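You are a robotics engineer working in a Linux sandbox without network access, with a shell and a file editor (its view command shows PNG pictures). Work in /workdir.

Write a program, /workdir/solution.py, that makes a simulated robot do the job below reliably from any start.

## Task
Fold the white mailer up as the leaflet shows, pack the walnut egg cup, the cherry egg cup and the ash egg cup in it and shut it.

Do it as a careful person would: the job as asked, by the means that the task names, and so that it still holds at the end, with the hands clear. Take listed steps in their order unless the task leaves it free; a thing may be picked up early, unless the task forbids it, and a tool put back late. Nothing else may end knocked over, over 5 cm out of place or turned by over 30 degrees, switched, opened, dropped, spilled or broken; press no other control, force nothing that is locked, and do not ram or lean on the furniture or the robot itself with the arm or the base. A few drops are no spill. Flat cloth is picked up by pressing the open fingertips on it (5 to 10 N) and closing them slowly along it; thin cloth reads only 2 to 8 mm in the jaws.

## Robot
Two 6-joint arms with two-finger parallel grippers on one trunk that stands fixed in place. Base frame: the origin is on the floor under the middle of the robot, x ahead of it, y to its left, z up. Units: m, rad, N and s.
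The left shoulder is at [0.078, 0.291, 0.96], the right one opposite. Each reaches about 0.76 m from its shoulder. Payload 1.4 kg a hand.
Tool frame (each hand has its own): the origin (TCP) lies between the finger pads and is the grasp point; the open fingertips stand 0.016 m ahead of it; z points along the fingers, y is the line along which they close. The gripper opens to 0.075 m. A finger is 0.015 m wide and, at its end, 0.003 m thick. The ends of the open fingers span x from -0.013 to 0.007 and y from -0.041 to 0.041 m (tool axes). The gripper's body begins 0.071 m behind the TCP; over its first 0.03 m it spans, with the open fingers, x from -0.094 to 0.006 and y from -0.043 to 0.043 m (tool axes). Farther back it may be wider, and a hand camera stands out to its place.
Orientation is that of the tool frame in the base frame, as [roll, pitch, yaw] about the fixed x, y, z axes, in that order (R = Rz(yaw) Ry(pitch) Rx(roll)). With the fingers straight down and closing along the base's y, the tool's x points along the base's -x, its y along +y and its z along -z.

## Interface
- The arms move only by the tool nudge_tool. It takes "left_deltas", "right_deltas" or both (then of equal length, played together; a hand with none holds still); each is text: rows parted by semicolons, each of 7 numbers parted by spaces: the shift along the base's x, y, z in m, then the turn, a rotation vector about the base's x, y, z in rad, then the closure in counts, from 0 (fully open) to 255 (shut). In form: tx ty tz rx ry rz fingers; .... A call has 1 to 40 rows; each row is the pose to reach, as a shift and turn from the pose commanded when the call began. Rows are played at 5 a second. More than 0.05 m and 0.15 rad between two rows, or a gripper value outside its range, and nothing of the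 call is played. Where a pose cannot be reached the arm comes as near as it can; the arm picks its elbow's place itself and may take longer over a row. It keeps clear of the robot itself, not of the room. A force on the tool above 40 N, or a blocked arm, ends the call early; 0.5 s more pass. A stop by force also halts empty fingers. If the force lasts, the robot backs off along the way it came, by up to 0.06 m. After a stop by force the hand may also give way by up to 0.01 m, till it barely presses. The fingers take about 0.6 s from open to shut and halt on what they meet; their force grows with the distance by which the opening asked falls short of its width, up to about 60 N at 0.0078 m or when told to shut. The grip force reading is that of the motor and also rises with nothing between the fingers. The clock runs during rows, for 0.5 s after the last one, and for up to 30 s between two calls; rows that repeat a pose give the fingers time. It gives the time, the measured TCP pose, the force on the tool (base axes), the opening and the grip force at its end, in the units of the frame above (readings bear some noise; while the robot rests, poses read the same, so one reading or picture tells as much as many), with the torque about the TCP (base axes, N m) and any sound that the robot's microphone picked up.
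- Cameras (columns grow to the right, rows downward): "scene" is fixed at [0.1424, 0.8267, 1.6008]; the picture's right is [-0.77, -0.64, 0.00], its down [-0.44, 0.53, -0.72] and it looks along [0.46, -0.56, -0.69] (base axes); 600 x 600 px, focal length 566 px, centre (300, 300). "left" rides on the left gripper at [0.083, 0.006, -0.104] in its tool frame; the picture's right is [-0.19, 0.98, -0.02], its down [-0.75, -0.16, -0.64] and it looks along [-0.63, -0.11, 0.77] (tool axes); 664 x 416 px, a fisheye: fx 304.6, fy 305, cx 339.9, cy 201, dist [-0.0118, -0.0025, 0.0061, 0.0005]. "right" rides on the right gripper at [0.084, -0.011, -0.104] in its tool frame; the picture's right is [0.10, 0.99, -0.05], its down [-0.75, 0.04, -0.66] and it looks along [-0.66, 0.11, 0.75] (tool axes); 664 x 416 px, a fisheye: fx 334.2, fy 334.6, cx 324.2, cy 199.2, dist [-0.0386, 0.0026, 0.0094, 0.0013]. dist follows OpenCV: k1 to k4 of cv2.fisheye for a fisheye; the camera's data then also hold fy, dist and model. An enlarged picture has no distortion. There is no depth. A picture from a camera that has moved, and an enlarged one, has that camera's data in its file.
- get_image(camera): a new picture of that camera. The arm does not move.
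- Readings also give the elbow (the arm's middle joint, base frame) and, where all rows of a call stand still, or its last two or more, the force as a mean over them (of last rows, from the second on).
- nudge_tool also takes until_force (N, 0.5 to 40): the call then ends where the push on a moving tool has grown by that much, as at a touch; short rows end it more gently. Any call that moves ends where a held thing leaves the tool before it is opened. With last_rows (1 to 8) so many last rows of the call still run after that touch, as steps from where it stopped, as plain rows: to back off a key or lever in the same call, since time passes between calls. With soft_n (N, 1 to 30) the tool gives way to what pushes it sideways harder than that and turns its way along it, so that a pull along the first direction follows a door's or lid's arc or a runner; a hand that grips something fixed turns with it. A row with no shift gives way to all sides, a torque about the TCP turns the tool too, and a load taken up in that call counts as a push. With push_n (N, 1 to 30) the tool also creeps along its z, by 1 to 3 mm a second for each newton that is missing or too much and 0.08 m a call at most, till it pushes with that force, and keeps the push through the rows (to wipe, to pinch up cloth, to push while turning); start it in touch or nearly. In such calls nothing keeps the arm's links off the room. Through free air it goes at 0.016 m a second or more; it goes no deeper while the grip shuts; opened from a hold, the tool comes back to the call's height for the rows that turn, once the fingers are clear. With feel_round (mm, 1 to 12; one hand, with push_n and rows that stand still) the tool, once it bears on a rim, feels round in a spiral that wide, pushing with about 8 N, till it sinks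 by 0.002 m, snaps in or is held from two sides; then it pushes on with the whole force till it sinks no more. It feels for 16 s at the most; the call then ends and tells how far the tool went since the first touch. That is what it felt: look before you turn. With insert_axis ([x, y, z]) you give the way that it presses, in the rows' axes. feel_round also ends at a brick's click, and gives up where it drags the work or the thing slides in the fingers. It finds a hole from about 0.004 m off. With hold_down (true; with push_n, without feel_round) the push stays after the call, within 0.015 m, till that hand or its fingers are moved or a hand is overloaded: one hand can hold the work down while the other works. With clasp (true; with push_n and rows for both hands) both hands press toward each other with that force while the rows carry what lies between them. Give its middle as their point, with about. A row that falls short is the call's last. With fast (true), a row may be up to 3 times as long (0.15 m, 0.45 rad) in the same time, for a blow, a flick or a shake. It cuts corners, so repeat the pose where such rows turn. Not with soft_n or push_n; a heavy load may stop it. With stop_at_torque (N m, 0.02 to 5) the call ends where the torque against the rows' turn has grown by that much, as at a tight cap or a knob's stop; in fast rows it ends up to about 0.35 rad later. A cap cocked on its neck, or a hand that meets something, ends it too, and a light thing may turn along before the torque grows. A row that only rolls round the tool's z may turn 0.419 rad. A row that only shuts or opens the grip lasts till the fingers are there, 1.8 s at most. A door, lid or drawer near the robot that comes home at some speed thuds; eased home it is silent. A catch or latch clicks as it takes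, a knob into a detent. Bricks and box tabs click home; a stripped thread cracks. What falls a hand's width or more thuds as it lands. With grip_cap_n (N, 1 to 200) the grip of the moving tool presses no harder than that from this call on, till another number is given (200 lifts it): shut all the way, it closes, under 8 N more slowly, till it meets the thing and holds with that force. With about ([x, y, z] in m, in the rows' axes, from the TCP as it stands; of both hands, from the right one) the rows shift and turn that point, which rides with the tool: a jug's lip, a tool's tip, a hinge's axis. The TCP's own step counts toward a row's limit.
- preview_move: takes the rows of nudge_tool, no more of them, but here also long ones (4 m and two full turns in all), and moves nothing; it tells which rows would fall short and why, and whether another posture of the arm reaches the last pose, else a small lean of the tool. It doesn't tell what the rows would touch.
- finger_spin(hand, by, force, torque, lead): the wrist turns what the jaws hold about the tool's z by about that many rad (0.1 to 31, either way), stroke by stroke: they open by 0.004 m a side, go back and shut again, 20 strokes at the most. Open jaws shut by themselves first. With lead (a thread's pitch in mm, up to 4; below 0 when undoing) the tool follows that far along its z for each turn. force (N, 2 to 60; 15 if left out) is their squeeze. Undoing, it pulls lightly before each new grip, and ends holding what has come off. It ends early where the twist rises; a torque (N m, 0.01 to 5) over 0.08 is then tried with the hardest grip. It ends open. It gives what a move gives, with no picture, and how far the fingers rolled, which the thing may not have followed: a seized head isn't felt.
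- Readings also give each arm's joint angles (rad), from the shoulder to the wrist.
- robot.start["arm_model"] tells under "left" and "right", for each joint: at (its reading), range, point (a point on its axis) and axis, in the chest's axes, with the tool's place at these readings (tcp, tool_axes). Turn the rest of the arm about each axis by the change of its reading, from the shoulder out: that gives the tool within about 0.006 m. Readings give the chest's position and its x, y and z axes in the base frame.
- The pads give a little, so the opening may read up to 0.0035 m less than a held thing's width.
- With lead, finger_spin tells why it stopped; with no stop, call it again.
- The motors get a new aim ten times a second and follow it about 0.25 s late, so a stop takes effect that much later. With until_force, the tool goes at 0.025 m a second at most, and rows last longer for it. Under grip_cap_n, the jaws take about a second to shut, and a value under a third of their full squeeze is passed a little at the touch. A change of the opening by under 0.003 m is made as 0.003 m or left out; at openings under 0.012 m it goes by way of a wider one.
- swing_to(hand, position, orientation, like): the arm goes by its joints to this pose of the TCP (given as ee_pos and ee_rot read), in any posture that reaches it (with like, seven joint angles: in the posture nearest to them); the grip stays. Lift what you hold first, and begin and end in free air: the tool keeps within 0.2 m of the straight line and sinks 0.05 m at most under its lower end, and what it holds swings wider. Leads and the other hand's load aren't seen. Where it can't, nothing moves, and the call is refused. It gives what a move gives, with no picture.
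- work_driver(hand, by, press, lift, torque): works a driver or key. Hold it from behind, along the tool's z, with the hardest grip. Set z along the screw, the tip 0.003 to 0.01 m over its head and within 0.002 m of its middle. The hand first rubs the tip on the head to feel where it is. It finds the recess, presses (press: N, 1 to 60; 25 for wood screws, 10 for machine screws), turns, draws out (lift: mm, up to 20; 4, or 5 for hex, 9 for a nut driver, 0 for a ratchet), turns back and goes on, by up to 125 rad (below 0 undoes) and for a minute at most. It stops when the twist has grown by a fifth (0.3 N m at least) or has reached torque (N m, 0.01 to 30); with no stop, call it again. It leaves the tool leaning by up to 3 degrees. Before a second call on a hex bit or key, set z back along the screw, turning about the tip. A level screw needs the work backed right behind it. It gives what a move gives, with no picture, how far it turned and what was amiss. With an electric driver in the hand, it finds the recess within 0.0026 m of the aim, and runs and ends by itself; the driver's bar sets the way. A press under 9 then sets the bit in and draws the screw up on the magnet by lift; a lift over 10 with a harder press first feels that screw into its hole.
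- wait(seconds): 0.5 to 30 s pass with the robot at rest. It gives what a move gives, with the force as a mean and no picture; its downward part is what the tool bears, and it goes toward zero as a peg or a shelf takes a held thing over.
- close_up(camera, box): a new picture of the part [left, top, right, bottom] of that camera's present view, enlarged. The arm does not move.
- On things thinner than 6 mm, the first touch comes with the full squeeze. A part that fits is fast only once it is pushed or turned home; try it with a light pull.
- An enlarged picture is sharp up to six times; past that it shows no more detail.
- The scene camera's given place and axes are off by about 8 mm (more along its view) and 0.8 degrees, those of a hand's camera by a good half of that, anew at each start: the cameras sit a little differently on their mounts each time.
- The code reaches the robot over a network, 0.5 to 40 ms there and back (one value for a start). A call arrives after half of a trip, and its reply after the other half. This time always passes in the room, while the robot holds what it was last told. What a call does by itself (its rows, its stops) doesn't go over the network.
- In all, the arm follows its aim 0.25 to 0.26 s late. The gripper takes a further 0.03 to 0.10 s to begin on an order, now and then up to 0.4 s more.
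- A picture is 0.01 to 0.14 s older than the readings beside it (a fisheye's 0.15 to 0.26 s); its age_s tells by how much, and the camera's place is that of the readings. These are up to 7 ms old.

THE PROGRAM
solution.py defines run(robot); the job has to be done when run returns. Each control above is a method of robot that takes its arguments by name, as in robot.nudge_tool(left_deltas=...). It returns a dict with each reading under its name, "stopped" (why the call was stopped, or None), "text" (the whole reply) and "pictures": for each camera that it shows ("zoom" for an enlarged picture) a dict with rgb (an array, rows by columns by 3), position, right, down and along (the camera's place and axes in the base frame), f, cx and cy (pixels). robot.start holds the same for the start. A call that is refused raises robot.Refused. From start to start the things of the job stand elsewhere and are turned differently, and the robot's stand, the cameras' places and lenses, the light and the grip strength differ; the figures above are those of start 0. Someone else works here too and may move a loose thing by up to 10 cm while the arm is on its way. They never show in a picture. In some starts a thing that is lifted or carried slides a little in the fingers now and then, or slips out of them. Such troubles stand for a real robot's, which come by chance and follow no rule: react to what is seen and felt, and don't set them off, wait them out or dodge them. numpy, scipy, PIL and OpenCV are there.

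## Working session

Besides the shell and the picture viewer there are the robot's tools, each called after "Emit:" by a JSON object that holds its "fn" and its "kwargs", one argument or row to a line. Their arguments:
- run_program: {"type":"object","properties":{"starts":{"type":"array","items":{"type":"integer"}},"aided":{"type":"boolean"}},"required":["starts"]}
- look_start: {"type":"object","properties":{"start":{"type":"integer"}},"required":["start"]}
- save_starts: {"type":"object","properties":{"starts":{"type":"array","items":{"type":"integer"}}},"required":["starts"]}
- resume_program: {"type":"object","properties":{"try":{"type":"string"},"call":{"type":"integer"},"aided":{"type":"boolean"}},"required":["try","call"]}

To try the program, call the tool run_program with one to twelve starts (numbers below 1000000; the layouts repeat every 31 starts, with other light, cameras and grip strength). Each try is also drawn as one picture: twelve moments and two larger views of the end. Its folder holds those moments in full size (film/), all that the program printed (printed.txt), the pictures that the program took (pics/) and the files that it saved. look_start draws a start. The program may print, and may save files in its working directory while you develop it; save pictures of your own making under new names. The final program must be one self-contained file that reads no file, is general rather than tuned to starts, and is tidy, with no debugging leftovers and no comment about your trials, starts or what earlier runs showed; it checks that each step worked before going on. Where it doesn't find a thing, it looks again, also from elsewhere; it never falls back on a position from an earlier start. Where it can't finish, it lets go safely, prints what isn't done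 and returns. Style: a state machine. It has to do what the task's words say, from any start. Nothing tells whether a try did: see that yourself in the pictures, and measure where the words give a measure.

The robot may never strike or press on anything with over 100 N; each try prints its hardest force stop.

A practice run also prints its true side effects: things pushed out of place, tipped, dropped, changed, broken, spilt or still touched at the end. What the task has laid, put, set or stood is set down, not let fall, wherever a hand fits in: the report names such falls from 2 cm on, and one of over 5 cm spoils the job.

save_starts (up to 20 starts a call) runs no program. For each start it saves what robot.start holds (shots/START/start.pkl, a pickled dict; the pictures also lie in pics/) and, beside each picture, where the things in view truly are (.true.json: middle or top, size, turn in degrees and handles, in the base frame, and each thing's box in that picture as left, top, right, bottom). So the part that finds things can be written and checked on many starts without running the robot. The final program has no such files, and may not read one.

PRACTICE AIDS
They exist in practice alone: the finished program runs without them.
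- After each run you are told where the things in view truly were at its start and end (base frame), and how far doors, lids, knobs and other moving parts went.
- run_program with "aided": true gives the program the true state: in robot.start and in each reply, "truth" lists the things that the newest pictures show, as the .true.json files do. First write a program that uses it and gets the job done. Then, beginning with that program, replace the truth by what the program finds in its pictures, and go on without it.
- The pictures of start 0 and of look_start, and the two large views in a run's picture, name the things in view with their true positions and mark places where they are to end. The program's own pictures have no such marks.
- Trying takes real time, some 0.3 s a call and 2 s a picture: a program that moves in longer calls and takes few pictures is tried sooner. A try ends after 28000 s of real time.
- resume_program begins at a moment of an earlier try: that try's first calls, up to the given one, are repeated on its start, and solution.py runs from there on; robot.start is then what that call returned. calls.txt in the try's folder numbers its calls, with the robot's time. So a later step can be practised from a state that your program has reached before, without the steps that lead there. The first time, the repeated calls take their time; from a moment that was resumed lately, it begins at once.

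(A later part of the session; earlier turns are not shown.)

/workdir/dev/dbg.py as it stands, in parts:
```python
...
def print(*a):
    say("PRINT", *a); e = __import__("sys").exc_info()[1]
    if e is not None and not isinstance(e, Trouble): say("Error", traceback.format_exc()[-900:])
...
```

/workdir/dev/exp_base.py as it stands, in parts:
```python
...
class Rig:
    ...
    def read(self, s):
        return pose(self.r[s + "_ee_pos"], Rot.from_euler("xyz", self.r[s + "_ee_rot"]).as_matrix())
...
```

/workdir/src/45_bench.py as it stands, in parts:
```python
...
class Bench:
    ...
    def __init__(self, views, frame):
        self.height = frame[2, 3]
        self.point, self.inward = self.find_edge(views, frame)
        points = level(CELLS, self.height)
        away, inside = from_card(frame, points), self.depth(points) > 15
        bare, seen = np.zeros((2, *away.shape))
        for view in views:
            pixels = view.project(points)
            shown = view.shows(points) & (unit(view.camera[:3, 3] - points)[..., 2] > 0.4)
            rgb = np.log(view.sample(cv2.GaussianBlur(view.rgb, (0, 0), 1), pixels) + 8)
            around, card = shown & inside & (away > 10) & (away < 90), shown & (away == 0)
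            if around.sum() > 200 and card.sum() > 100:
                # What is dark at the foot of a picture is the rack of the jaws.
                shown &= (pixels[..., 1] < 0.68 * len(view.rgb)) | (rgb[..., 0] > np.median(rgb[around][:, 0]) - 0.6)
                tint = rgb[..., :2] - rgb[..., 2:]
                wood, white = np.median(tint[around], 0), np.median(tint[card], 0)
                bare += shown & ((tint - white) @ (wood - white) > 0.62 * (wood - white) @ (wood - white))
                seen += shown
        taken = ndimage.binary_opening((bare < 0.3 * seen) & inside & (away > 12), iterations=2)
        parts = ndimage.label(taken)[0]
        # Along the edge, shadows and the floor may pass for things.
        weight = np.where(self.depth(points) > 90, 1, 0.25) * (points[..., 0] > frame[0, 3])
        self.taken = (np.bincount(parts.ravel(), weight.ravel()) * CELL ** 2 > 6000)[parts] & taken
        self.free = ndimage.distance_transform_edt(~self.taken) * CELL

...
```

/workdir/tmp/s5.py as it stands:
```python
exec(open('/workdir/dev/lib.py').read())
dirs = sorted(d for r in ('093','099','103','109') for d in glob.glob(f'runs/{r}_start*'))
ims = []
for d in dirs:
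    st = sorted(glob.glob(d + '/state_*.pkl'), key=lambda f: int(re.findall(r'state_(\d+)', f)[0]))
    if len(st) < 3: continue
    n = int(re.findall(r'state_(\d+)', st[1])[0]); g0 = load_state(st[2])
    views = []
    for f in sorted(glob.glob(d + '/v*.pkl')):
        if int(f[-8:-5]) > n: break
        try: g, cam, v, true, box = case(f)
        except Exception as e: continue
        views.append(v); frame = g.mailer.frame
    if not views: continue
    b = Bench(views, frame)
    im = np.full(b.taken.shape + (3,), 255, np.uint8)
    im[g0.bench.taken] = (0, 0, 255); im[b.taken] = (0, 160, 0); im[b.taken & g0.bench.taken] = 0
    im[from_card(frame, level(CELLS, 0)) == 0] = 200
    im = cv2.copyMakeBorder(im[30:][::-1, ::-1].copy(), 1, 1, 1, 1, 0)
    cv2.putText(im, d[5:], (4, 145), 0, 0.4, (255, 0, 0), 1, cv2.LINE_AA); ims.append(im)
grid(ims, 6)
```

View /workdir/tmp/m.png

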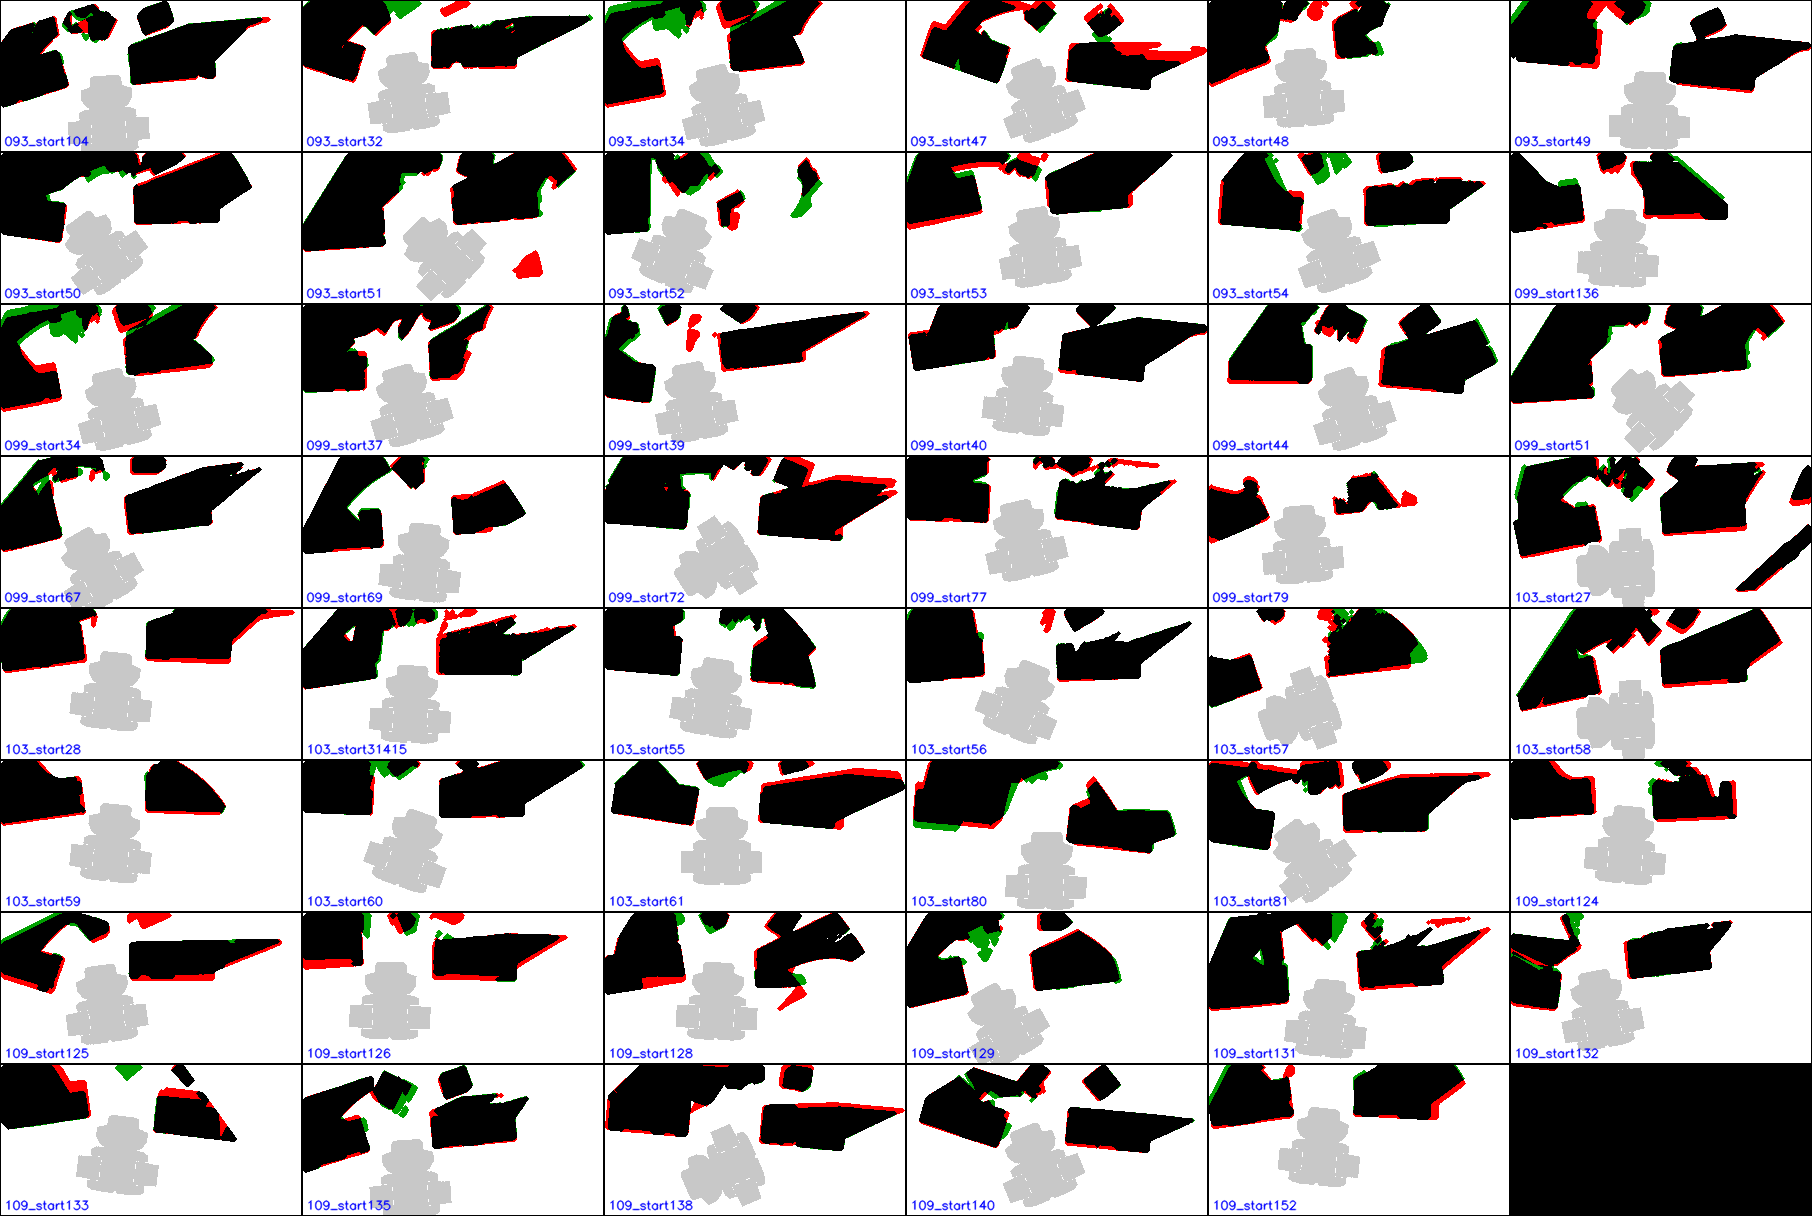

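```bash
cd /workdir; sed -i 's/np.median(rgb\[around\]\[:, 0\]) - 0.6)/np.median(rgb[around][:, 0]) - 0.3)/' src/45_bench.py; sed -i "s/for r in ('093','099','103','109') for d in glob.glob(f'runs\/{r}_start\*')/for r in ('109',) for d in glob.glob(f'runs\/{r}_start12*')/" tmp/s5.py; OMP_NUM_THREADS=1 python3 tmp/s5.py; cat src/*.py > solution.py; awk 'length>120' solution.py; python3 -c "import ast;ast.parse(open('solution.py').read())"; cp solution.py tmp/final_v2.py; python3 -c "
for n in [4003,5118,6232,7346,8460,9574,10688,11802,12916,14030,15144,16258]: print(n,n%31,end='; ')"
```

```text
4003 4; 5118 3; 6232 1; 7346 30; 8460 28; 9574 26; 10688 24; 11802 22; 12916 20; 14030 18; 15144 16; 16258 14; 
```

View /workdir/tmp/m.png

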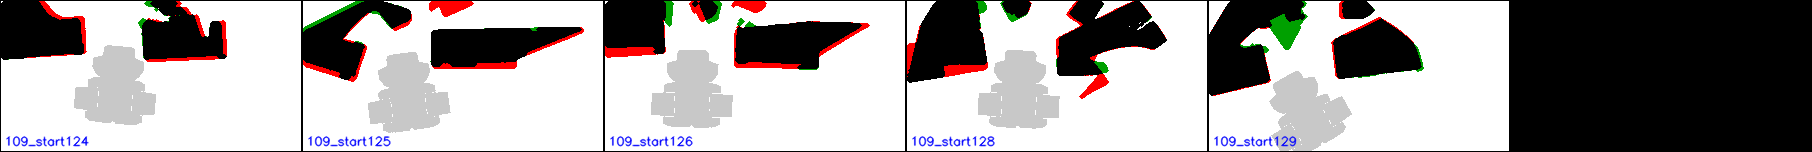

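Emit:
{"fn": "run_program", "kwargs": {
  "starts": [4003,5118,6232,7346,8460,9574,10688,11802,12916,14030,15144,16258]
}}

```text
start 4003: the program ran to its end; ended at 1417 s after 489 calls; force stops 0; side effects: none; picture: runs/110_start4003/film.png
truly, at the start (base frame, m): white mailer middle [0.479, 0.199, 0.744], turned -91.0 degrees; walnut egg cup middle [0.527, -0.274, 0.764], turned 81.0 degrees; white mailer inside top [0.483, 0.199, 0.745], turned -91.0 degrees; cherry egg cup middle [0.428, -0.192, 0.764], turned 154.0 degrees; ash egg cup middle [0.517, -0.15, 0.764], turned -175.0 degrees; white mailer right front ear middle [0.392, 0.087, 0.744], turned to -0.0 degrees (shut 90.0, open 0.0); white mailer front wall middle [0.394, 0.202, 0.744], turned to 0.0 degrees (shut 90.0, open 0.0); white mailer right outer wall middle [0.476, 0.081, 0.744], turned to -0.0 degrees (shut 90.0, open 0.0); white mailer right wall top middle [0.475, 0.052, 0.744], turned to 0.0 degrees (shut 90.0, open 0.0); white mailer left front ear middle [0.398, 0.316, 0.744], turned to -0.0 degrees (shut 90.0, open 0.0); white mailer right inner wall middle [0.475, 0.023, 0.744], turned to 0.0 degrees (shut 90.0, open 0.0); white mailer left outer wall middle [0.482, 0.317, 0.744], turned to -0.0 degrees (shut 90.0, open 0.0); white mailer right back ear middle [0.56, 0.083, 0.744], turned to 0.0 degrees (shut 90.0, open 0.0); white mailer back wall middle [0.565, 0.197, 0.744], turned to -0.0 degrees (shut 90.0, open 0.0); white mailer left wall top middle [0.483, 0.347, 0.744], turned to 0.0 degrees (shut 90.0, open 0.0); white mailer left inner wall middle [0.484, 0.375, 0.744], turned to 0.0 degrees (shut 90.0, open 0.0)
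truly, at the end (base frame, m): 
truly, parts that move: white mailer right front ear turns from 90 (shut) to 0 (open) degrees: -0 at the start, -27.7 to 146.4 on the way, 89.5 at the end; white mailer front wall turns from 90 (shut) to 0 (open) degrees: 0 at the start, 0 to 149.9 on the way, 89.1 at the end; white mailer right outer wall turns from 90 (shut) to 0 (open) degrees: -0 at the start, -0 to 90.5 on the way, 89.5 at the end; white mailer right wall top turns from 90 (shut) to 0 (open) degrees: 0 at the start, -0.1 to 100.6 on the way, 87.4 at the end; white mailer left front ear turns from 90 (shut) to 0 (open) degrees: -0 at the start, -27.7 to 151.3 on the way, 89.5 at the end; white mailer right inner wall turns from 90 (shut) to 0 (open) degrees: 0 at the start, 0 to 97 on the way, 91.8 at the end; white mailer left outer wall turns from 90 (shut) to 0 (open) degrees: -0 at the start, -0 to 90.5 on the way, 89.5 at the end; white mailer right back ear turns from 90 (shut) to 0 (open) degrees: 0 at the start, -1.4 to 158 on the way, 89.5 at the end
The mailer is folded, packed and shut.

start 5118: the program ran to its end; ended at 1392 s after 464 calls; force stops 0; side effects: none; picture: runs/110_start5118/film.png
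truly, at the start (base frame, m): white mailer middle [0.397, 0.157, 0.747], turned -75.0 degrees; walnut egg cup middle [0.571, -0.083, 0.766], turned 124.0 degrees; white mailer inside top [0.401, 0.158, 0.748], turned -75.0 degrees; cherry egg cup middle [0.485, -0.192, 0.766], turned -112.0 degrees; ash egg cup middle [0.455, -0.127, 0.766], turned -109.0 degrees; white mailer front wall middle [0.315, 0.135, 0.747], turned to 0.0 degrees (shut 90.0, open 0.0); white mailer right front ear middle [0.345, 0.025, 0.747], turned to -0.0 degrees (shut 90.0, open 0.0); white mailer left front ear middle [0.287, 0.246, 0.747], turned to -0.0 degrees (shut 90.0, open 0.0); white mailer right outer wall middle [0.427, 0.042, 0.747], turned to 0.0 degrees (shut 90.0, open 0.0); white mailer right wall top middle [0.435, 0.014, 0.747], turned to 0.0 degrees (shut 90.0, open 0.0); white mailer left outer wall middle [0.368, 0.271, 0.747], turned to 0.0 degrees (shut 90.0, open 0.0); white mailer right inner wall middle [0.442, -0.014, 0.747], turned to 0.0 degrees (shut 90.0, open 0.0); white mailer left wall top middle [0.36, 0.299, 0.747], turned to 0.0 degrees (shut 90.0, open 0.0); white mailer back wall middle [0.48, 0.178, 0.747], turned to -0.0 degrees (shut 90.0, open 0.0); white mailer left inner wall middle [0.353, 0.327, 0.747], turned to 0.0 degrees (shut 90.0, open 0.0); white mailer right back ear middle [0.507, 0.067, 0.747], turned to 0.0 degrees (shut 90.0, open 0.0)
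truly, at the end (base frame, m): 
truly, parts that move: white mailer front wall turns from 90 (shut) to 0 (open) degrees: 0 at the start, 0 to 161.2 on the way, 89.1 at the end; white mailer right front ear turns from 90 (shut) to 0 (open) degrees: -0 at the start, -72 to 151.8 on the way, 89.5 at the end; white mailer left front ear turns from 90 (shut) to 0 (open) degrees: -0 at the start, -72 to 150.5 on the way, 89.5 at the end; white mailer right outer wall turns from 90 (shut) to 0 (open) degrees: 0 at the start, 0 to 90.5 on the way, 89.5 at the end; white mailer right wall top turns from 90 (shut) to 0 (open) degrees: 0 at the start, 0 to 103.2 on the way, 87.8 at the end; white mailer left outer wall turns from 90 (shut) to 0 (open) degrees: 0 at the start, 0 to 90.5 on the way, 89.5 at the end; white mailer right inner wall turns from 90 (shut) to 0 (open) degrees: 0 at the start, 0 to 96.8 on the way, 91.4 at the end; white mailer left wall top turns from 90 (shut) to 0 (open) degrees: 0 at the start, 0 to 103.3 on the way, 86.7 at the end
The mailer is folded, packed and shut.

start 6232: the program ran to its end; ended at 1448 s after 477 calls; force stops 0; side effects: none; picture: runs/110_start6232/film.png
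truly, at the start (base frame, m): white mailer middle [0.458, 0.217, 0.738], turned -82.0 degrees; walnut egg cup middle [0.382, 0.006, 0.76], turned -131.0 degrees; white mailer inside top [0.462, 0.217, 0.739], turned -82.0 degrees; cherry egg cup middle [0.588, 0.013, 0.76], turned -72.0 degrees; ash egg cup middle [0.42, -0.103, 0.76], turned -130.0 degrees; white mailer front wall middle [0.374, 0.205, 0.738], turned to 0.0 degrees (shut 90.0, open 0.0); white mailer left front ear middle [0.359, 0.318, 0.738], turned to -0.0 degrees (shut 90.0, open 0.0); white mailer right front ear middle [0.391, 0.092, 0.738], turned to -0.0 degrees (shut 90.0, open 0.0); white mailer left outer wall middle [0.442, 0.334, 0.738], turned to 0.0 degrees (shut 90.0, open 0.0); white mailer left wall top middle [0.438, 0.363, 0.738], turned to 0.0 degrees (shut 90.0, open 0.0); white mailer left inner wall middle [0.434, 0.391, 0.738], turned to 0.0 degrees (shut 90.0, open 0.0); white mailer right outer wall middle [0.475, 0.1, 0.738], turned to 0.0 degrees (shut 90.0, open 0.0); white mailer back wall middle [0.543, 0.229, 0.738], turned to -0.0 degrees (shut 90.0, open 0.0); white mailer right wall top middle [0.479, 0.071, 0.738], turned to 0.0 degrees (shut 90.0, open 0.0); white mailer left back ear middle [0.526, 0.342, 0.738], turned to 0.0 degrees (shut 90.0, open 0.0); white mailer right inner wall middle [0.483, 0.042, 0.738], turned to 0.0 degrees (shut 90.0, open 0.0)
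truly, at the end (base frame, m): 
truly, parts that move: white mailer front wall turns from 90 (shut) to 0 (open) degrees: 0 at the start, 0 to 146.7 on the way, 89.1 at the end; white mailer left front ear turns from 90 (shut) to 0 (open) degrees: -0 at the start, -21.5 to 154.7 on the way, 89.5 at the end; white mailer right front ear turns from 90 (shut) to 0 (open) degrees: -0 at the start, -21.5 to 153.8 on the way, 89.5 at the end; white mailer left outer wall turns from 90 (shut) to 0 (open) degrees: 0 at the start, 0 to 90.5 on the way, 89.5 at the end; white mailer left wall top turns from 90 (shut) to 0 (open) degrees: 0 at the start, -0.1 to 103 on the way, 87.4 at the end; white mailer left inner wall turns from 90 (shut) to 0 (open) degrees: 0 at the start, 0 to 108.1 on the way, 91.9 at the end; white mailer right outer wall turns from 90 (shut) to 0 (open) degrees: 0 at the start, 0 to 90.5 on the way, 89.5 at the end; white mailer back wall turns from 90 (shut) to 0 (open) degrees: -0 at the start, -0.5 to 91.8 on the way, 91.4 at the end
The mailer is folded, packed and shut.

start 7346: the program ran to its end; ended at 1417 s after 491 calls; force stops 0; side effects: none; picture: runs/110_start7346/film.png
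truly, at the start (base frame, m): white mailer middle [0.494, 0.162, 0.733], turned -90.0 degrees; walnut egg cup middle [0.405, -0.05, 0.752], turned -109.0 degrees; white mailer inside top [0.498, 0.162, 0.734], turned -90.0 degrees; cherry egg cup middle [0.425, -0.129, 0.752], turned 101.0 degrees; ash egg cup middle [0.486, -0.198, 0.752], turned 54.0 degrees; white mailer front wall middle [0.409, 0.162, 0.733], turned to 0.0 degrees (shut 90.0, open 0.0); white mailer left front ear middle [0.411, 0.276, 0.733], turned to -0.0 degrees (shut 90.0, open 0.0); white mailer right front ear middle [0.409, 0.048, 0.733], turned to -0.0 degrees (shut 90.0, open 0.0); white mailer left outer wall middle [0.495, 0.28, 0.733], turned to 0.0 degrees (shut 90.0, open 0.0); white mailer left wall top middle [0.495, 0.309, 0.733], turned to 0.0 degrees (shut 90.0, open 0.0); white mailer right inner wall middle [0.493, -0.014, 0.733], turned to 0.0 degrees (shut 90.0, open 0.0); white mailer left inner wall middle [0.495, 0.338, 0.733], turned to 0.0 degrees (shut 90.0, open 0.0); white mailer right outer wall middle [0.493, 0.044, 0.733], turned to 0.0 degrees (shut 90.0, open 0.0); white mailer right wall top middle [0.493, 0.014, 0.733], turned to 0.0 degrees (shut 90.0, open 0.0); white mailer back wall middle [0.579, 0.161, 0.733], turned to -0.0 degrees (shut 90.0, open 0.0); white mailer left back ear middle [0.579, 0.275, 0.733], turned to 0.0 degrees (shut 90.0, open 0.0)
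truly, at the end (base frame, m): 
truly, parts that move: white mailer front wall turns from 90 (shut) to 0 (open) degrees: 0 at the start, 0 to 149.6 on the way, 89.1 at the end; white mailer left front ear turns from 90 (shut) to 0 (open) degrees: -0 at the start, -27.7 to 156.5 on the way, 89.5 at the end; white mailer right front ear turns from 90 (shut) to 0 (open) degrees: -0 at the start, -27.7 to 154 on the way, 89.5 at the end; white mailer left outer wall turns from 90 (shut) to 0 (open) degrees: 0 at the start, 0 to 90.5 on the way, 89.5 at the end; white mailer left wall top turns from 90 (shut) to 0 (open) degrees: 0 at the start, 0 to 100.6 on the way, 88.4 at the end; white mailer right inner wall turns from 90 (shut) to 0 (open) degrees: 0 at the start, 0 to 99 on the way, 92.5 at the end; white mailer left inner wall turns from 90 (shut) to 0 (open) degrees: 0 at the start, 0 to 97.6 on the way, 90.8 at the end; white mailer right outer wall turns from 90 (shut) to 0 (open) degrees: 0 at the start, 0 to 90.5 on the way, 89.5 at the end
The mailer is folded, packed and shut.

start 8460: the program ran to its end; ended at 1610 s after 518 calls; force stops 0; side effects: none; picture: runs/110_start8460/film.png
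truly, at the start (base frame, m): white mailer middle [0.508, 0.199, 0.749], turned -96.0 degrees; walnut egg cup middle [0.594, -0.22, 0.769], turned 107.0 degrees; white mailer inside top [0.512, 0.199, 0.75], turned -96.0 degrees; cherry egg cup middle [0.63, -0.076, 0.769], turned -107.0 degrees; ash egg cup middle [0.505, -0.132, 0.769], turned 43.0 degrees; white mailer right front ear middle [0.413, 0.095, 0.749], turned to -0.0 degrees (shut 90.0, open 0.0); white mailer front wall middle [0.423, 0.208, 0.749], turned to 0.0 degrees (shut 90.0, open 0.0); white mailer right outer wall middle [0.496, 0.082, 0.749], turned to 0.0 degrees (shut 90.0, open 0.0); white mailer left front ear middle [0.436, 0.322, 0.749], turned to -0.0 degrees (shut 90.0, open 0.0); white mailer right wall top middle [0.493, 0.053, 0.749], turned to 0.0 degrees (shut 90.0, open 0.0); white mailer right inner wall middle [0.49, 0.024, 0.749], turned to 0.0 degrees (shut 90.0, open 0.0); white mailer left outer wall middle [0.52, 0.317, 0.749], turned to 0.0 degrees (shut 90.0, open 0.0); white mailer right back ear middle [0.58, 0.077, 0.749], turned to 0.0 degrees (shut 90.0, open 0.0); white mailer left wall top middle [0.523, 0.346, 0.749], turned to 0.0 degrees (shut 90.0, open 0.0); white mailer back wall middle [0.593, 0.19, 0.749], turned to -0.0 degrees (shut 90.0, open 0.0); white mailer left inner wall middle [0.526, 0.374, 0.749], turned to 0.0 degrees (shut 90.0, open 0.0)
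truly, at the end (base frame, m): white mailer middle [0.501, 0.001, 0.749], turned -62.0 degrees
truly, parts that move: white mailer right front ear turns from 90 (shut) to 0 (open) degrees: -0 at the start, -14.7 to 155.4 on the way, 89.5 at the end; white mailer front wall turns from 90 (shut) to 0 (open) degrees: 0 at the start, 0 to 144.9 on the way, 89.1 at the end; white mailer right outer wall turns from 90 (shut) to 0 (open) degrees: 0 at the start, 0 to 90.5 on the way, 89.5 at the end; white mailer left front ear turns from 90 (shut) to 0 (open) degrees: -0 at the start, -14.7 to 155.3 on the way, 89.5 at the end; white mailer right wall top turns from 90 (shut) to 0 (open) degrees: 0 at the start, -0.1 to 100.5 on the way, 87 at the end; white mailer right inner wall turns from 90 (shut) to 0 (open) degrees: 0 at the start, 0 to 107.5 on the way, 92.3 at the end; white mailer left outer wall turns from 90 (shut) to 0 (open) degrees: 0 at the start, 0 to 90.5 on the way, 89.5 at the end; white mailer right back ear turns from 90 (shut) to 0 (open) degrees: 0 at the start, -2.3 to 160.4 on the way, 89.5 at the end
The mailer is folded, packed and shut.

start 9574: the program ran to its end; ended at 1484 s after 499 calls; force stops 0; side effects: none; picture: runs/110_start9574/film.png
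truly, at the start (base frame, m): white mailer middle [0.499, 0.226, 0.748], turned 20.0 degrees; walnut egg cup middle [0.552, 0.065, 0.768], turned 73.0 degrees; white mailer inside top [0.498, 0.23, 0.749], turned 20.0 degrees; cherry egg cup middle [0.456, 0.059, 0.768], turned -8.0 degrees; ash egg cup middle [0.46, 0.001, 0.768], turned 71.0 degrees; white mailer left back ear middle [0.363, 0.266, 0.748], turned to 0.0 degrees (shut 90.0, open 0.0); white mailer left inner wall middle [0.334, 0.165, 0.748], turned to -0.0 degrees (shut 90.0, open 0.0); white mailer left wall top middle [0.361, 0.175, 0.748], turned to -0.0 degrees (shut 90.0, open 0.0); white mailer left outer wall middle [0.389, 0.186, 0.748], turned to -0.0 degrees (shut 90.0, open 0.0); white mailer left lid wing middle [0.343, 0.352, 0.748], turned to 0.0 degrees (shut 90.0, open 0.0); white mailer back wall middle [0.47, 0.307, 0.748], turned to -0.0 degrees (shut 90.0, open 0.0); white mailer left front ear middle [0.421, 0.108, 0.748], turned to -0.0 degrees (shut 90.0, open 0.0); white mailer lid middle [0.441, 0.386, 0.748], turned to -0.0 degrees (shut 90.0, open 0.0); white mailer tuck flap middle [0.413, 0.462, 0.748], turned to -0.0 degrees (shut 90.0, open 0.0); white mailer front wall middle [0.529, 0.146, 0.748], turned to 0.0 degrees (shut 90.0, open 0.0); white mailer right back ear middle [0.577, 0.345, 0.748], turned to 0.0 degrees (shut 90.0, open 0.0)
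truly, at the end (base frame, m): 
truly, parts that move: white mailer left back ear turns from 90 (shut) to 0 (open) degrees: 0 at the start, -2.3 to 158.3 on the way, 89.6 at the end; white mailer left inner wall turns from 90 (shut) to 0 (open) degrees: -0 at the start, -0 to 107.4 on the way, 90.4 at the end; white mailer left wall top turns from 90 (shut) to 0 (open) degrees: -0 at the start, -0 to 103.3 on the way, 88.8 at the end; white mailer left outer wall turns from 90 (shut) to 0 (open) degrees: -0 at the start, -0 to 90.5 on the way, 89.5 at the end; white mailer left lid wing turns from 90 (shut) to 0 (open) degrees: 0 at the start, -3 to 159 on the way, 94.6 at the end; white mailer back wall turns from 90 (shut) to 0 (open) degrees: -0 at the start, -0.3 to 91.8 on the way, 91.4 at the end; white mailer left front ear turns from 90 (shut) to 0 (open) degrees: -0 at the start, -23.1 to 154.4 on the way, 89.5 at the end; white mailer lid turns from 90 (shut) to 0 (open) degrees: -0 at the start, -51.4 to 90.7 on the way, 90.7 at the end
The mailer is folded, packed and shut.

start 10688: the program ran to its end; ended at 1420 s after 486 calls; force stops 0; side effects: none; picture: runs/110_start10688/film.png
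truly, at the start (base frame, m): white mailer middle [0.474, 0.216, 0.736], turned -99.0 degrees; walnut egg cup middle [0.456, -0.139, 0.757], turned -6.0 degrees; white mailer inside top [0.478, 0.216, 0.737], turned -99.0 degrees; cherry egg cup middle [0.545, -0.078, 0.757], turned -86.0 degrees; ash egg cup middle [0.381, -0.104, 0.757], turned 145.0 degrees; white mailer front wall middle [0.39, 0.229, 0.736], turned to 0.0 degrees (shut 90.0, open 0.0); white mailer right front ear middle [0.373, 0.116, 0.736], turned to -0.0 degrees (shut 90.0, open 0.0); white mailer left front ear middle [0.408, 0.342, 0.736], turned to -0.0 degrees (shut 90.0, open 0.0); white mailer right outer wall middle [0.456, 0.1, 0.736], turned to -0.0 degrees (shut 90.0, open 0.0); white mailer right wall top middle [0.451, 0.071, 0.736], turned to 0.0 degrees (shut 90.0, open 0.0); white mailer left outer wall middle [0.492, 0.333, 0.736], turned to -0.0 degrees (shut 90.0, open 0.0); white mailer right inner wall middle [0.447, 0.042, 0.736], turned to 0.0 degrees (shut 90.0, open 0.0); white mailer left wall top middle [0.496, 0.362, 0.736], turned to 0.0 degrees (shut 90.0, open 0.0); white mailer back wall middle [0.558, 0.203, 0.736], turned to -0.0 degrees (shut 90.0, open 0.0); white mailer right back ear middle [0.539, 0.091, 0.736], turned to 0.0 degrees (shut 90.0, open 0.0); white mailer left inner wall middle [0.501, 0.39, 0.736], turned to 0.0 degrees (shut 90.0, open 0.0)
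truly, at the end (base frame, m): white mailer middle [0.44, 0.001, 0.736], turned -59.0 degrees
truly, parts that move: white mailer front wall turns from 90 (shut) to 0 (open) degrees: 0 at the start, 0 to 149.8 on the way, 89.1 at the end; white mailer right front ear turns from 90 (shut) to 0 (open) degrees: -0 at the start, -27.7 to 151.7 on the way, 89.5 at the end; white mailer left front ear turns from 90 (shut) to 0 (open) degrees: -0 at the start, -27.7 to 153.8 on the way, 89.5 at the end; white mailer right outer wall turns from 90 (shut) to 0 (open) degrees: -0 at the start, -0 to 90.5 on the way, 89.5 at the end; white mailer right wall top turns from 90 (shut) to 0 (open) degrees: 0 at the start, 0 to 102.9 on the way, 87 at the end; white mailer left outer wall turns from 90 (shut) to 0 (open) degrees: -0 at the start, -0 to 90.5 on the way, 89.5 at the end; white mailer right inner wall turns from 90 (shut) to 0 (open) degrees: 0 at the start, 0 to 97.4 on the way, 92.2 at the end; white mailer left wall top turns from 90 (shut) to 0 (open) degrees: 0 at the start, 0 to 103.2 on the way, 88.3 at the end
The mailer is folded, packed and shut.

start 11802: the program ran to its end; ended at 1434 s after 480 calls; force stops 0; side effects: none; picture: runs/110_start11802/film.png
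truly, at the start (base frame, m): white mailer middle [0.448, 0.072, 0.735], turned -81.0 degrees; walnut egg cup middle [0.542, -0.156, 0.755], turned 109.0 degrees; white mailer inside top [0.452, 0.073, 0.736], turned -81.0 degrees; cherry egg cup middle [0.623, -0.107, 0.755], turned -89.0 degrees; ash egg cup middle [0.633, -0.198, 0.755], turned -155.0 degrees; white mailer front wall middle [0.364, 0.06, 0.735], turned to 0.0 degrees (shut 90.0, open 0.0); white mailer left front ear middle [0.348, 0.173, 0.735], turned to -0.0 degrees (shut 90.0, open 0.0); white mailer right front ear middle [0.382, -0.053, 0.735], turned to -0.0 degrees (shut 90.0, open 0.0); white mailer left outer wall middle [0.43, 0.189, 0.735], turned to 0.0 degrees (shut 90.0, open 0.0); white mailer left wall top middle [0.426, 0.218, 0.735], turned to 0.0 degrees (shut 90.0, open 0.0); white mailer left inner wall middle [0.422, 0.247, 0.735], turned to 0.0 degrees (shut 90.0, open 0.0); white mailer right outer wall middle [0.465, -0.044, 0.735], turned to 0.0 degrees (shut 90.0, open 0.0); white mailer right wall top middle [0.47, -0.073, 0.735], turned to 0.0 degrees (shut 90.0, open 0.0); white mailer back wall middle [0.532, 0.085, 0.735], turned to -0.0 degrees (shut 90.0, open 0.0); white mailer left back ear middle [0.514, 0.198, 0.735], turned to 0.0 degrees (shut 90.0, open 0.0); white mailer right inner wall middle [0.474, -0.102, 0.735], turned to 0.0 degrees (shut 90.0, open 0.0)
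truly, at the end (base frame, m): white mailer middle [0.469, -0.009, 0.735], turned -64.0 degrees; walnut egg cup middle [0.446, 0.031, 0.757], turned -174.0 degrees; white mailer inside top [0.472, -0.007, 0.736], turned -64.0 degrees; cherry egg cup middle [0.492, -0.002, 0.757], turned -104.0 degrees; ash egg cup middle [0.484, -0.047, 0.757], turned -62.0 degrees
truly, parts that move: white mailer front wall turns from 90 (shut) to 0 (open) degrees: 0 at the start, 0 to 150.1 on the way, 89.1 at the end; white mailer left front ear turns from 90 (shut) to 0 (open) degrees: -0 at the start, -27.8 to 154 on the way, 89.5 at the end; white mailer right front ear turns from 90 (shut) to 0 (open) degrees: -0 at the start, -27.8 to 149.1 on the way, 89.5 at the end; white mailer left outer wall turns from 90 (shut) to 0 (open) degrees: 0 at the start, 0 to 90.5 on the way, 89.5 at the end; white mailer left wall top turns from 90 (shut) to 0 (open) degrees: 0 at the start, 0 to 103 on the way, 87 at the end; white mailer left inner wall turns from 90 (shut) to 0 (open) degrees: 0 at the start, 0 to 97.9 on the way, 92.2 at the end; white mailer right outer wall turns from 90 (shut) to 0 (open) degrees: 0 at the start, -0.1 to 90.5 on the way, 89.5 at the end; white mailer right wall top turns from 90 (shut) to 0 (open) degrees: 0 at the start, 0 to 103 on the way, 88.8 at the end
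clear_cups: an egg cup isn't where it should be
The mailer is folded, packed and shut.

start 12916: the program ran to its end; ended at 1620 s after 546 calls; force stops 0; side effects: none; picture: runs/110_start12916/film.png
truly, at the start (base frame, m): white mailer middle [0.435, 0.001, 0.739], turned -45.0 degrees; walnut egg cup middle [0.515, -0.337, 0.761], turned -33.0 degrees; white mailer inside top [0.438, 0.004, 0.74], turned -45.0 degrees; cherry egg cup middle [0.587, -0.271, 0.761], turned -68.0 degrees; ash egg cup middle [0.467, -0.293, 0.761], turned 152.0 degrees; white mailer left front ear middle [0.295, 0.022, 0.739], turned to -0.0 degrees (shut 90.0, open 0.0); white mailer left wall top middle [0.331, 0.105, 0.739], turned to 0.0 degrees (shut 90.0, open 0.0); white mailer left outer wall middle [0.351, 0.084, 0.739], turned to -0.0 degrees (shut 90.0, open 0.0); white mailer left inner wall middle [0.31, 0.125, 0.739], turned to 0.0 degrees (shut 90.0, open 0.0); white mailer front wall middle [0.375, -0.059, 0.739], turned to 0.0 degrees (shut 90.0, open 0.0); white mailer left back ear middle [0.413, 0.141, 0.739], turned to 0.0 degrees (shut 90.0, open 0.0); white mailer back wall middle [0.495, 0.062, 0.739], turned to -0.0 degrees (shut 90.0, open 0.0); white mailer right front ear middle [0.457, -0.139, 0.739], turned to -0.0 degrees (shut 90.0, open 0.0); white mailer left lid wing middle [0.484, 0.196, 0.739], turned to 0.0 degrees (shut 90.0, open 0.0); white mailer right outer wall middle [0.519, -0.082, 0.739], turned to 0.0 degrees (shut 90.0, open 0.0); white mailer lid middle [0.555, 0.121, 0.739], turned to -0.0 degrees (shut 90.0, open 0.0)
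truly, at the end (base frame, m): white mailer middle [0.441, -0.002, 0.739], turned -60.0 degrees; walnut egg cup middle [0.415, 0.03, 0.763], turned 41.0 degrees; white mailer inside top [0.445, 0.0, 0.74], turned -60.0 degrees; cherry egg cup middle [0.458, 0.01, 0.763], turned -68.0 degrees; ash egg cup middle [0.457, -0.043, 0.763], turned -117.0 degrees
truly, parts that move: white mailer left front ear turns from 90 (shut) to 0 (open) degrees: -0 at the start, -27.7 to 155.3 on the way, 89.5 at the end; white mailer left wall top turns from 90 (shut) to 0 (open) degrees: 0 at the start, 0 to 103.3 on the way, 88.4 at the end; white mailer left outer wall turns from 90 (shut) to 0 (open) degrees: -0 at the start, -0 to 90.5 on the way, 89.5 at the end; white mailer left inner wall turns from 90 (shut) to 0 (open) degrees: 0 at the start, 0 to 106 on the way, 90.9 at the end; white mailer front wall turns from 90 (shut) to 0 (open) degrees: 0 at the start, 0 to 150 on the way, 89.1 at the end; white mailer left back ear turns from 90 (shut) to 0 (open) degrees: 0 at the start, -3.5 to 153.7 on the way, 89.5 at the end; white mailer back wall turns from 90 (shut) to 0 (open) degrees: -0 at the start, -0.4 to 91.8 on the way, 91.4 at the end; white mailer right front ear turns from 90 (shut) to 0 (open) degrees: -0 at the start, -27.7 to 151.6 on the way, 89.5 at the end
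clear_cups: an egg cup isn't where it should be
The mailer is folded, packed and shut.

start 14030: the program ran to its end; ended at 1349 s after 461 calls; force stops 0; side effects: none; picture: runs/110_start14030/film.png
truly, at the start (base frame, m): white mailer middle [0.362, 0.059, 0.747], turned -91.0 degrees; walnut egg cup middle [0.37, -0.162, 0.767], turned 131.0 degrees; white mailer inside top [0.366, 0.059, 0.748], turned -91.0 degrees; cherry egg cup middle [0.431, -0.158, 0.767], turned -68.0 degrees; ash egg cup middle [0.303, -0.186, 0.767], turned 17.0 degrees; white mailer front wall middle [0.277, 0.06, 0.747], turned to 0.0 degrees (shut 90.0, open 0.0); white mailer right front ear middle [0.276, -0.054, 0.747], turned to -0.0 degrees (shut 90.0, open 0.0); white mailer right inner wall middle [0.359, -0.117, 0.747], turned to 0.0 degrees (shut 90.0, open 0.0); white mailer left front ear middle [0.28, 0.174, 0.747], turned to -0.0 degrees (shut 90.0, open 0.0); white mailer right outer wall middle [0.36, -0.059, 0.747], turned to 0.0 degrees (shut 90.0, open 0.0); white mailer right wall top middle [0.36, -0.088, 0.747], turned to 0.0 degrees (shut 90.0, open 0.0); white mailer left outer wall middle [0.364, 0.177, 0.747], turned to 0.0 degrees (shut 90.0, open 0.0); white mailer back wall middle [0.447, 0.058, 0.747], turned to -0.0 degrees (shut 90.0, open 0.0); white mailer left wall top middle [0.364, 0.206, 0.747], turned to 0.0 degrees (shut 90.0, open 0.0); white mailer right back ear middle [0.444, -0.056, 0.747], turned to 0.0 degrees (shut 90.0, open 0.0); white mailer left inner wall middle [0.364, 0.235, 0.747], turned to 0.0 degrees (shut 90.0, open 0.0)
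truly, at the end (base frame, m): 
truly, parts that move: white mailer front wall turns from 90 (shut) to 0 (open) degrees: 0 at the start, 0 to 161.5 on the way, 89.1 at the end; white mailer right front ear turns from 90 (shut) to 0 (open) degrees: -0 at the start, -73.4 to 153.6 on the way, 89.5 at the end; white mailer right inner wall turns from 90 (shut) to 0 (open) degrees: 0 at the start, 0 to 99.4 on the way, 92.3 at the end; white mailer left front ear turns from 90 (shut) to 0 (open) degrees: -0 at the start, -73.4 to 153.4 on the way, 89.5 at the end; white mailer right outer wall turns from 90 (shut) to 0 (open) degrees: 0 at the start, 0 to 90.5 on the way, 89.5 at the end; white mailer right wall top turns from 90 (shut) to 0 (open) degrees: 0 at the start, 0 to 102.9 on the way, 87 at the end; white mailer left outer wall turns from 90 (shut) to 0 (open) degrees: 0 at the start, 0 to 90.5 on the way, 89.5 at the end; white mailer back wall turns from 90 (shut) to 0 (open) degrees: -0 at the start, -0.6 to 91.8 on the way, 91.4 at the end
The mailer is folded, packed and shut.

start 15144: the program ran to its end; ended at 1520 s after 489 calls; force stops 0; side effects: none; picture: runs/110_start15144/film.png
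truly, at the start (base frame, m): white mailer middle [0.415, 0.058, 0.744], turned -68.0 degrees; walnut egg cup middle [0.277, -0.101, 0.764], turned 46.0 degrees; white mailer inside top [0.419, 0.06, 0.745], turned -68.0 degrees; cherry egg cup middle [0.404, -0.319, 0.764], turned 27.0 degrees; ash egg cup middle [0.322, -0.156, 0.764], turned -143.0 degrees; white mailer left front ear middle [0.295, 0.134, 0.744], turned to -0.0 degrees (shut 90.0, open 0.0); white mailer front wall middle [0.336, 0.027, 0.744], turned to 0.0 degrees (shut 90.0, open 0.0); white mailer left outer wall middle [0.372, 0.168, 0.744], turned to 0.0 degrees (shut 90.0, open 0.0); white mailer left wall top middle [0.361, 0.195, 0.744], turned to 0.0 degrees (shut 90.0, open 0.0); white mailer right front ear middle [0.379, -0.079, 0.744], turned to -0.0 degrees (shut 90.0, open 0.0); white mailer left inner wall middle [0.351, 0.222, 0.744], turned to 0.0 degrees (shut 90.0, open 0.0); white mailer right inner wall middle [0.48, -0.106, 0.744], turned to 0.0 degrees (shut 90.0, open 0.0); white mailer right wall top middle [0.469, -0.079, 0.744], turned to 0.0 degrees (shut 90.0, open 0.0); white mailer left back ear middle [0.451, 0.195, 0.744], turned to 0.0 degrees (shut 90.0, open 0.0); white mailer back wall middle [0.495, 0.09, 0.744], turned to -0.0 degrees (shut 90.0, open 0.0); white mailer right outer wall middle [0.459, -0.052, 0.744], turned to 0.0 degrees (shut 90.0, open 0.0)
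truly, at the end (base frame, m): 
truly, parts that move: white mailer left front ear turns from 90 (shut) to 0 (open) degrees: -0 at the start, -72.4 to 150.4 on the way, 89.5 at the end; white mailer front wall turns from 90 (shut) to 0 (open) degrees: 0 at the start, 0 to 161.2 on the way, 89.1 at the end; white mailer left outer wall turns from 90 (shut) to 0 (open) degrees: 0 at the start, -0.1 to 90.5 on the way, 89.5 at the end; white mailer left wall top turns from 90 (shut) to 0 (open) degrees: 0 at the start, -0.1 to 103.1 on the way, 87.3 at the end; white mailer right front ear turns from 90 (shut) to 0 (open) degrees: -0 at the start, -72.4 to 152.1 on the way, 89.5 at the end; white mailer left inner wall turns from 90 (shut) to 0 (open) degrees: 0 at the start, 0 to 96.9 on the way, 92 at the end; white mailer right inner wall turns from 90 (shut) to 0 (open) degrees: 0 at the start, 0 to 107.2 on the way, 91.9 at the end; white mailer right wall top turns from 90 (shut) to 0 (open) degrees: 0 at the start, -0.1 to 100.1 on the way, 87.3 at the end
The mailer is folded, packed and shut.

start 16258: the program ran to its end; ended at 1583 s after 509 calls; force stops 0; side effects: none; picture: runs/110_start16258/film.png
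truly, at the start (base frame, m): white mailer middle [0.503, 0.092, 0.746], turned 23.0 degrees; walnut egg cup middle [0.414, -0.221, 0.767], turned -2.0 degrees; white mailer inside top [0.501, 0.096, 0.747], turned 23.0 degrees; cherry egg cup middle [0.324, -0.208, 0.767], turned 126.0 degrees; ash egg cup middle [0.535, -0.13, 0.767], turned -59.0 degrees; white mailer left inner wall middle [0.341, 0.022, 0.746], turned to 0.0 degrees (shut 90.0, open 0.0); white mailer left back ear middle [0.365, 0.124, 0.746], turned to 0.0 degrees (shut 90.0, open 0.0); white mailer left wall top middle [0.367, 0.034, 0.746], turned to 0.0 degrees (shut 90.0, open 0.0); white mailer left outer wall middle [0.394, 0.045, 0.746], turned to -0.0 degrees (shut 90.0, open 0.0); white mailer left lid wing middle [0.341, 0.21, 0.746], turned to 0.0 degrees (shut 90.0, open 0.0); white mailer left front ear middle [0.431, -0.03, 0.746], turned to -0.0 degrees (shut 90.0, open 0.0); white mailer back wall middle [0.469, 0.171, 0.746], turned to -0.0 degrees (shut 90.0, open 0.0); white mailer lid middle [0.436, 0.248, 0.746], turned to -0.0 degrees (shut 90.0, open 0.0); white mailer tuck flap middle [0.404, 0.323, 0.746], turned to -0.0 degrees (shut 90.0, open 0.0); white mailer front wall middle [0.536, 0.014, 0.746], turned to 0.0 degrees (shut 90.0, open 0.0); white mailer right lid wing middle [0.529, 0.291, 0.746], turned to 0.0 degrees (shut 90.0, open 0.0)
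truly, at the end (base frame, m): white mailer middle [0.426, 0.002, 0.746], turned -60.0 degrees; walnut egg cup middle [0.398, 0.036, 0.769], turned 81.0 degrees; white mailer inside top [0.429, 0.004, 0.747], turned -60.0 degrees
truly, parts that move: white mailer left inner wall turns from 90 (shut) to 0 (open) degrees: 0 at the start, 0 to 105.8 on the way, 90.5 at the end; white mailer left back ear turns from 90 (shut) to 0 (open) degrees: 0 at the start, -3.3 to 156.5 on the way, 89.5 at the end; white mailer left wall top turns from 90 (shut) to 0 (open) degrees: 0 at the start, 0 to 103.2 on the way, 88.7 at the end; white mailer left outer wall turns from 90 (shut) to 0 (open) degrees: -0 at the start, -0 to 90.5 on the way, 89.5 at the end; white mailer left lid wing turns from 90 (shut) to 0 (open) degrees: 0 at the start, -2.4 to 159.7 on the way, 95.1 at the end; white mailer left front ear turns from 90 (shut) to 0 (open) degrees: -0 at the start, -27.7 to 153.7 on the way, 89.5 at the end; white mailer back wall turns from 90 (shut) to 0 (open) degrees: -0 at the start, -0.1 to 91.8 on the way, 91.4 at the end; white mailer lid turns from 90 (shut) to 0 (open) degrees: -0 at the start, -53.6 to 90.7 on the way, 90.7 at the end
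clear_cups: an egg cup isn't where it should be
The mailer is folded, packed and shut.
```

```bash
cd /workdir; cat tmp/ends.py; python3 tmp/ends.py 110; for s in 11802 12916 16258; do echo == $s; cat runs/110_start$s/printed.txt | cut -c1-150; sed -n 28,100p runs/110_start$s/calls.txt | grep get_image | cut -c1-60 | tr '\n' '|'; echo; ls runs/110_start$s/pics | grep png | head -40 | tr '\n' ' '; echo; done
```

```text
import sys,glob,cv2,numpy as np
sys.path.insert(0,'/workdir/tmp'); from mont import mont
ims,labs=[],[]
for d in sorted(glob.glob(f'/workdir/runs/{sys.argv[1]}_start*'),key=lambda d:int(d.split('start')[1])):
    f=sorted(glob.glob(d+'/pics/*left.png'))[-1]
    a=cv2.imread(f)[:330,130:560]
    b=cv2.imread(sorted(glob.glob(d+'/film/*.png'))[-1]); b=cv2.resize(b[60:390,300:600],(300,330))
    ims.append(np.hstack([a,b])); labs.append(d.split('start')[1])
mont(ims,3,'/workdir/tmp/m.png',0.66,labs)
== 11802
clear_cups: an egg cup isn't where it should be
The mailer is folded, packed and shut.
29 117.9 s get_image|31 125.3 s get_image|33 133.6 s get_image|35 141.9 s get_image|38 151.9 s get_image|49 174.0 s get_image|53 182.0 s get_image|57 196.3 s get_image|59 200.9 s get_image|63 207.1 s get_image|75 225.3 s get_image|77 232.0 s get_image|88 257.4 s get_image|91 267.1 s get_image|94 276.8 s get_image|99 295.3 s get_image|
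000_left.png 000_right.png 000_scene.png 001_scene.png 007_left.png 010_left.png 014_left.png 018_left.png 023_left.png 030_right.png 034_right.png 037_right.png 041_right.png 044_right.png 047_scene.png 050_right.png 054_right.png 067_right.png 072_right.png 073_zoom.png 077_right.png 079_right.png 084_right.png 097_right.png 100_right.png 112_right.png 116_left.png 119_right.png 125_right.png 131_left.png 135_right.png 144_right.png 152_right.png 158_right.png 161_left.png 168_right.png 176_left.png 185_right.png 192_right.png 198_right.png 
== 12916
clear_cups: an egg cup isn't where it should be
The mailer is folded, packed and shut.
30 124.4 s get_image|33 134.4 s get_image|35 143.5 s get_image|37 148.2 s get_image|41 159.9 s get_image|43 163.2 s get_image|45 165.8 s get_image|54 182.7 s get_image|56 187.0 s get_image|67 203.8 s get_image|70 214.7 s get_image|76 222.8 s get_image|83 238.7 s get_image|85 242.9 s get_image|90 253.5 s get_image|95 271.5 s get_image|98 277.3 s get_image|
000_left.png 000_right.png 000_scene.png 001_scene.png 008_left.png 012_left.png 015_left.png 019_left.png 022_left.png 028_right.png 031_right.png 034_right.png 038_right.png 042_right.png 046_scene.png 049_right.png 051_right.png 052_zoom.png 056_right.png 059_right.png 061_right.png 072_right.png 074_right.png 087_right.png 091_left.png 097_right.png 105_right.png 108_left.png 113_right.png 119_right.png 123_left.png 129_right.png 138_right.png 147_right.png 152_right.png 157_left.png 165_right.png 172_left.png 181_right.png 188_right.png 
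== 16258
clear_cups: an egg cup isn't where it should be
The mailer is folded, packed and shut.
30 116.4 s get_image|32 124.9 s get_image|34 131.3 s get_image|36 136.8 s get_image|40 149.4 s get_image|42 155.6 s get_image|44 158.9 s get_image|53 175.6 s get_image|55 179.4 s get_image|64 197.6 s get_image|66 201.9 s get_image|75 222.5 s get_image|78 233.8 s get_image|81 240.8 s get_image|88 255.5 s get_image|90 258.0 s get_image|93 262.7 s get_image|100 277.7 s get_image|
000_left.png 000_right.png 000_scene.png 001_scene.png 007_left.png 010_left.png 013_left.png 016_left.png 019_left.png 026_right.png 029_right.png 032_right.png 036_right.png 039_right.png 043_scene.png 046_right.png 048_right.png 051_right.png 052_zoom.png 056_right.png 058_right.png 061_right.png 071_right.png 074_right.png 084_right.png 087_right.png 097_right.png 101_left.png 104_right.png 112_right.png 114_left.png 118_right.png 126_right.png 128_left.png 131_right.png 139_right.png 141_left.png 145_right.png 151_right.png 154_left.png 
```

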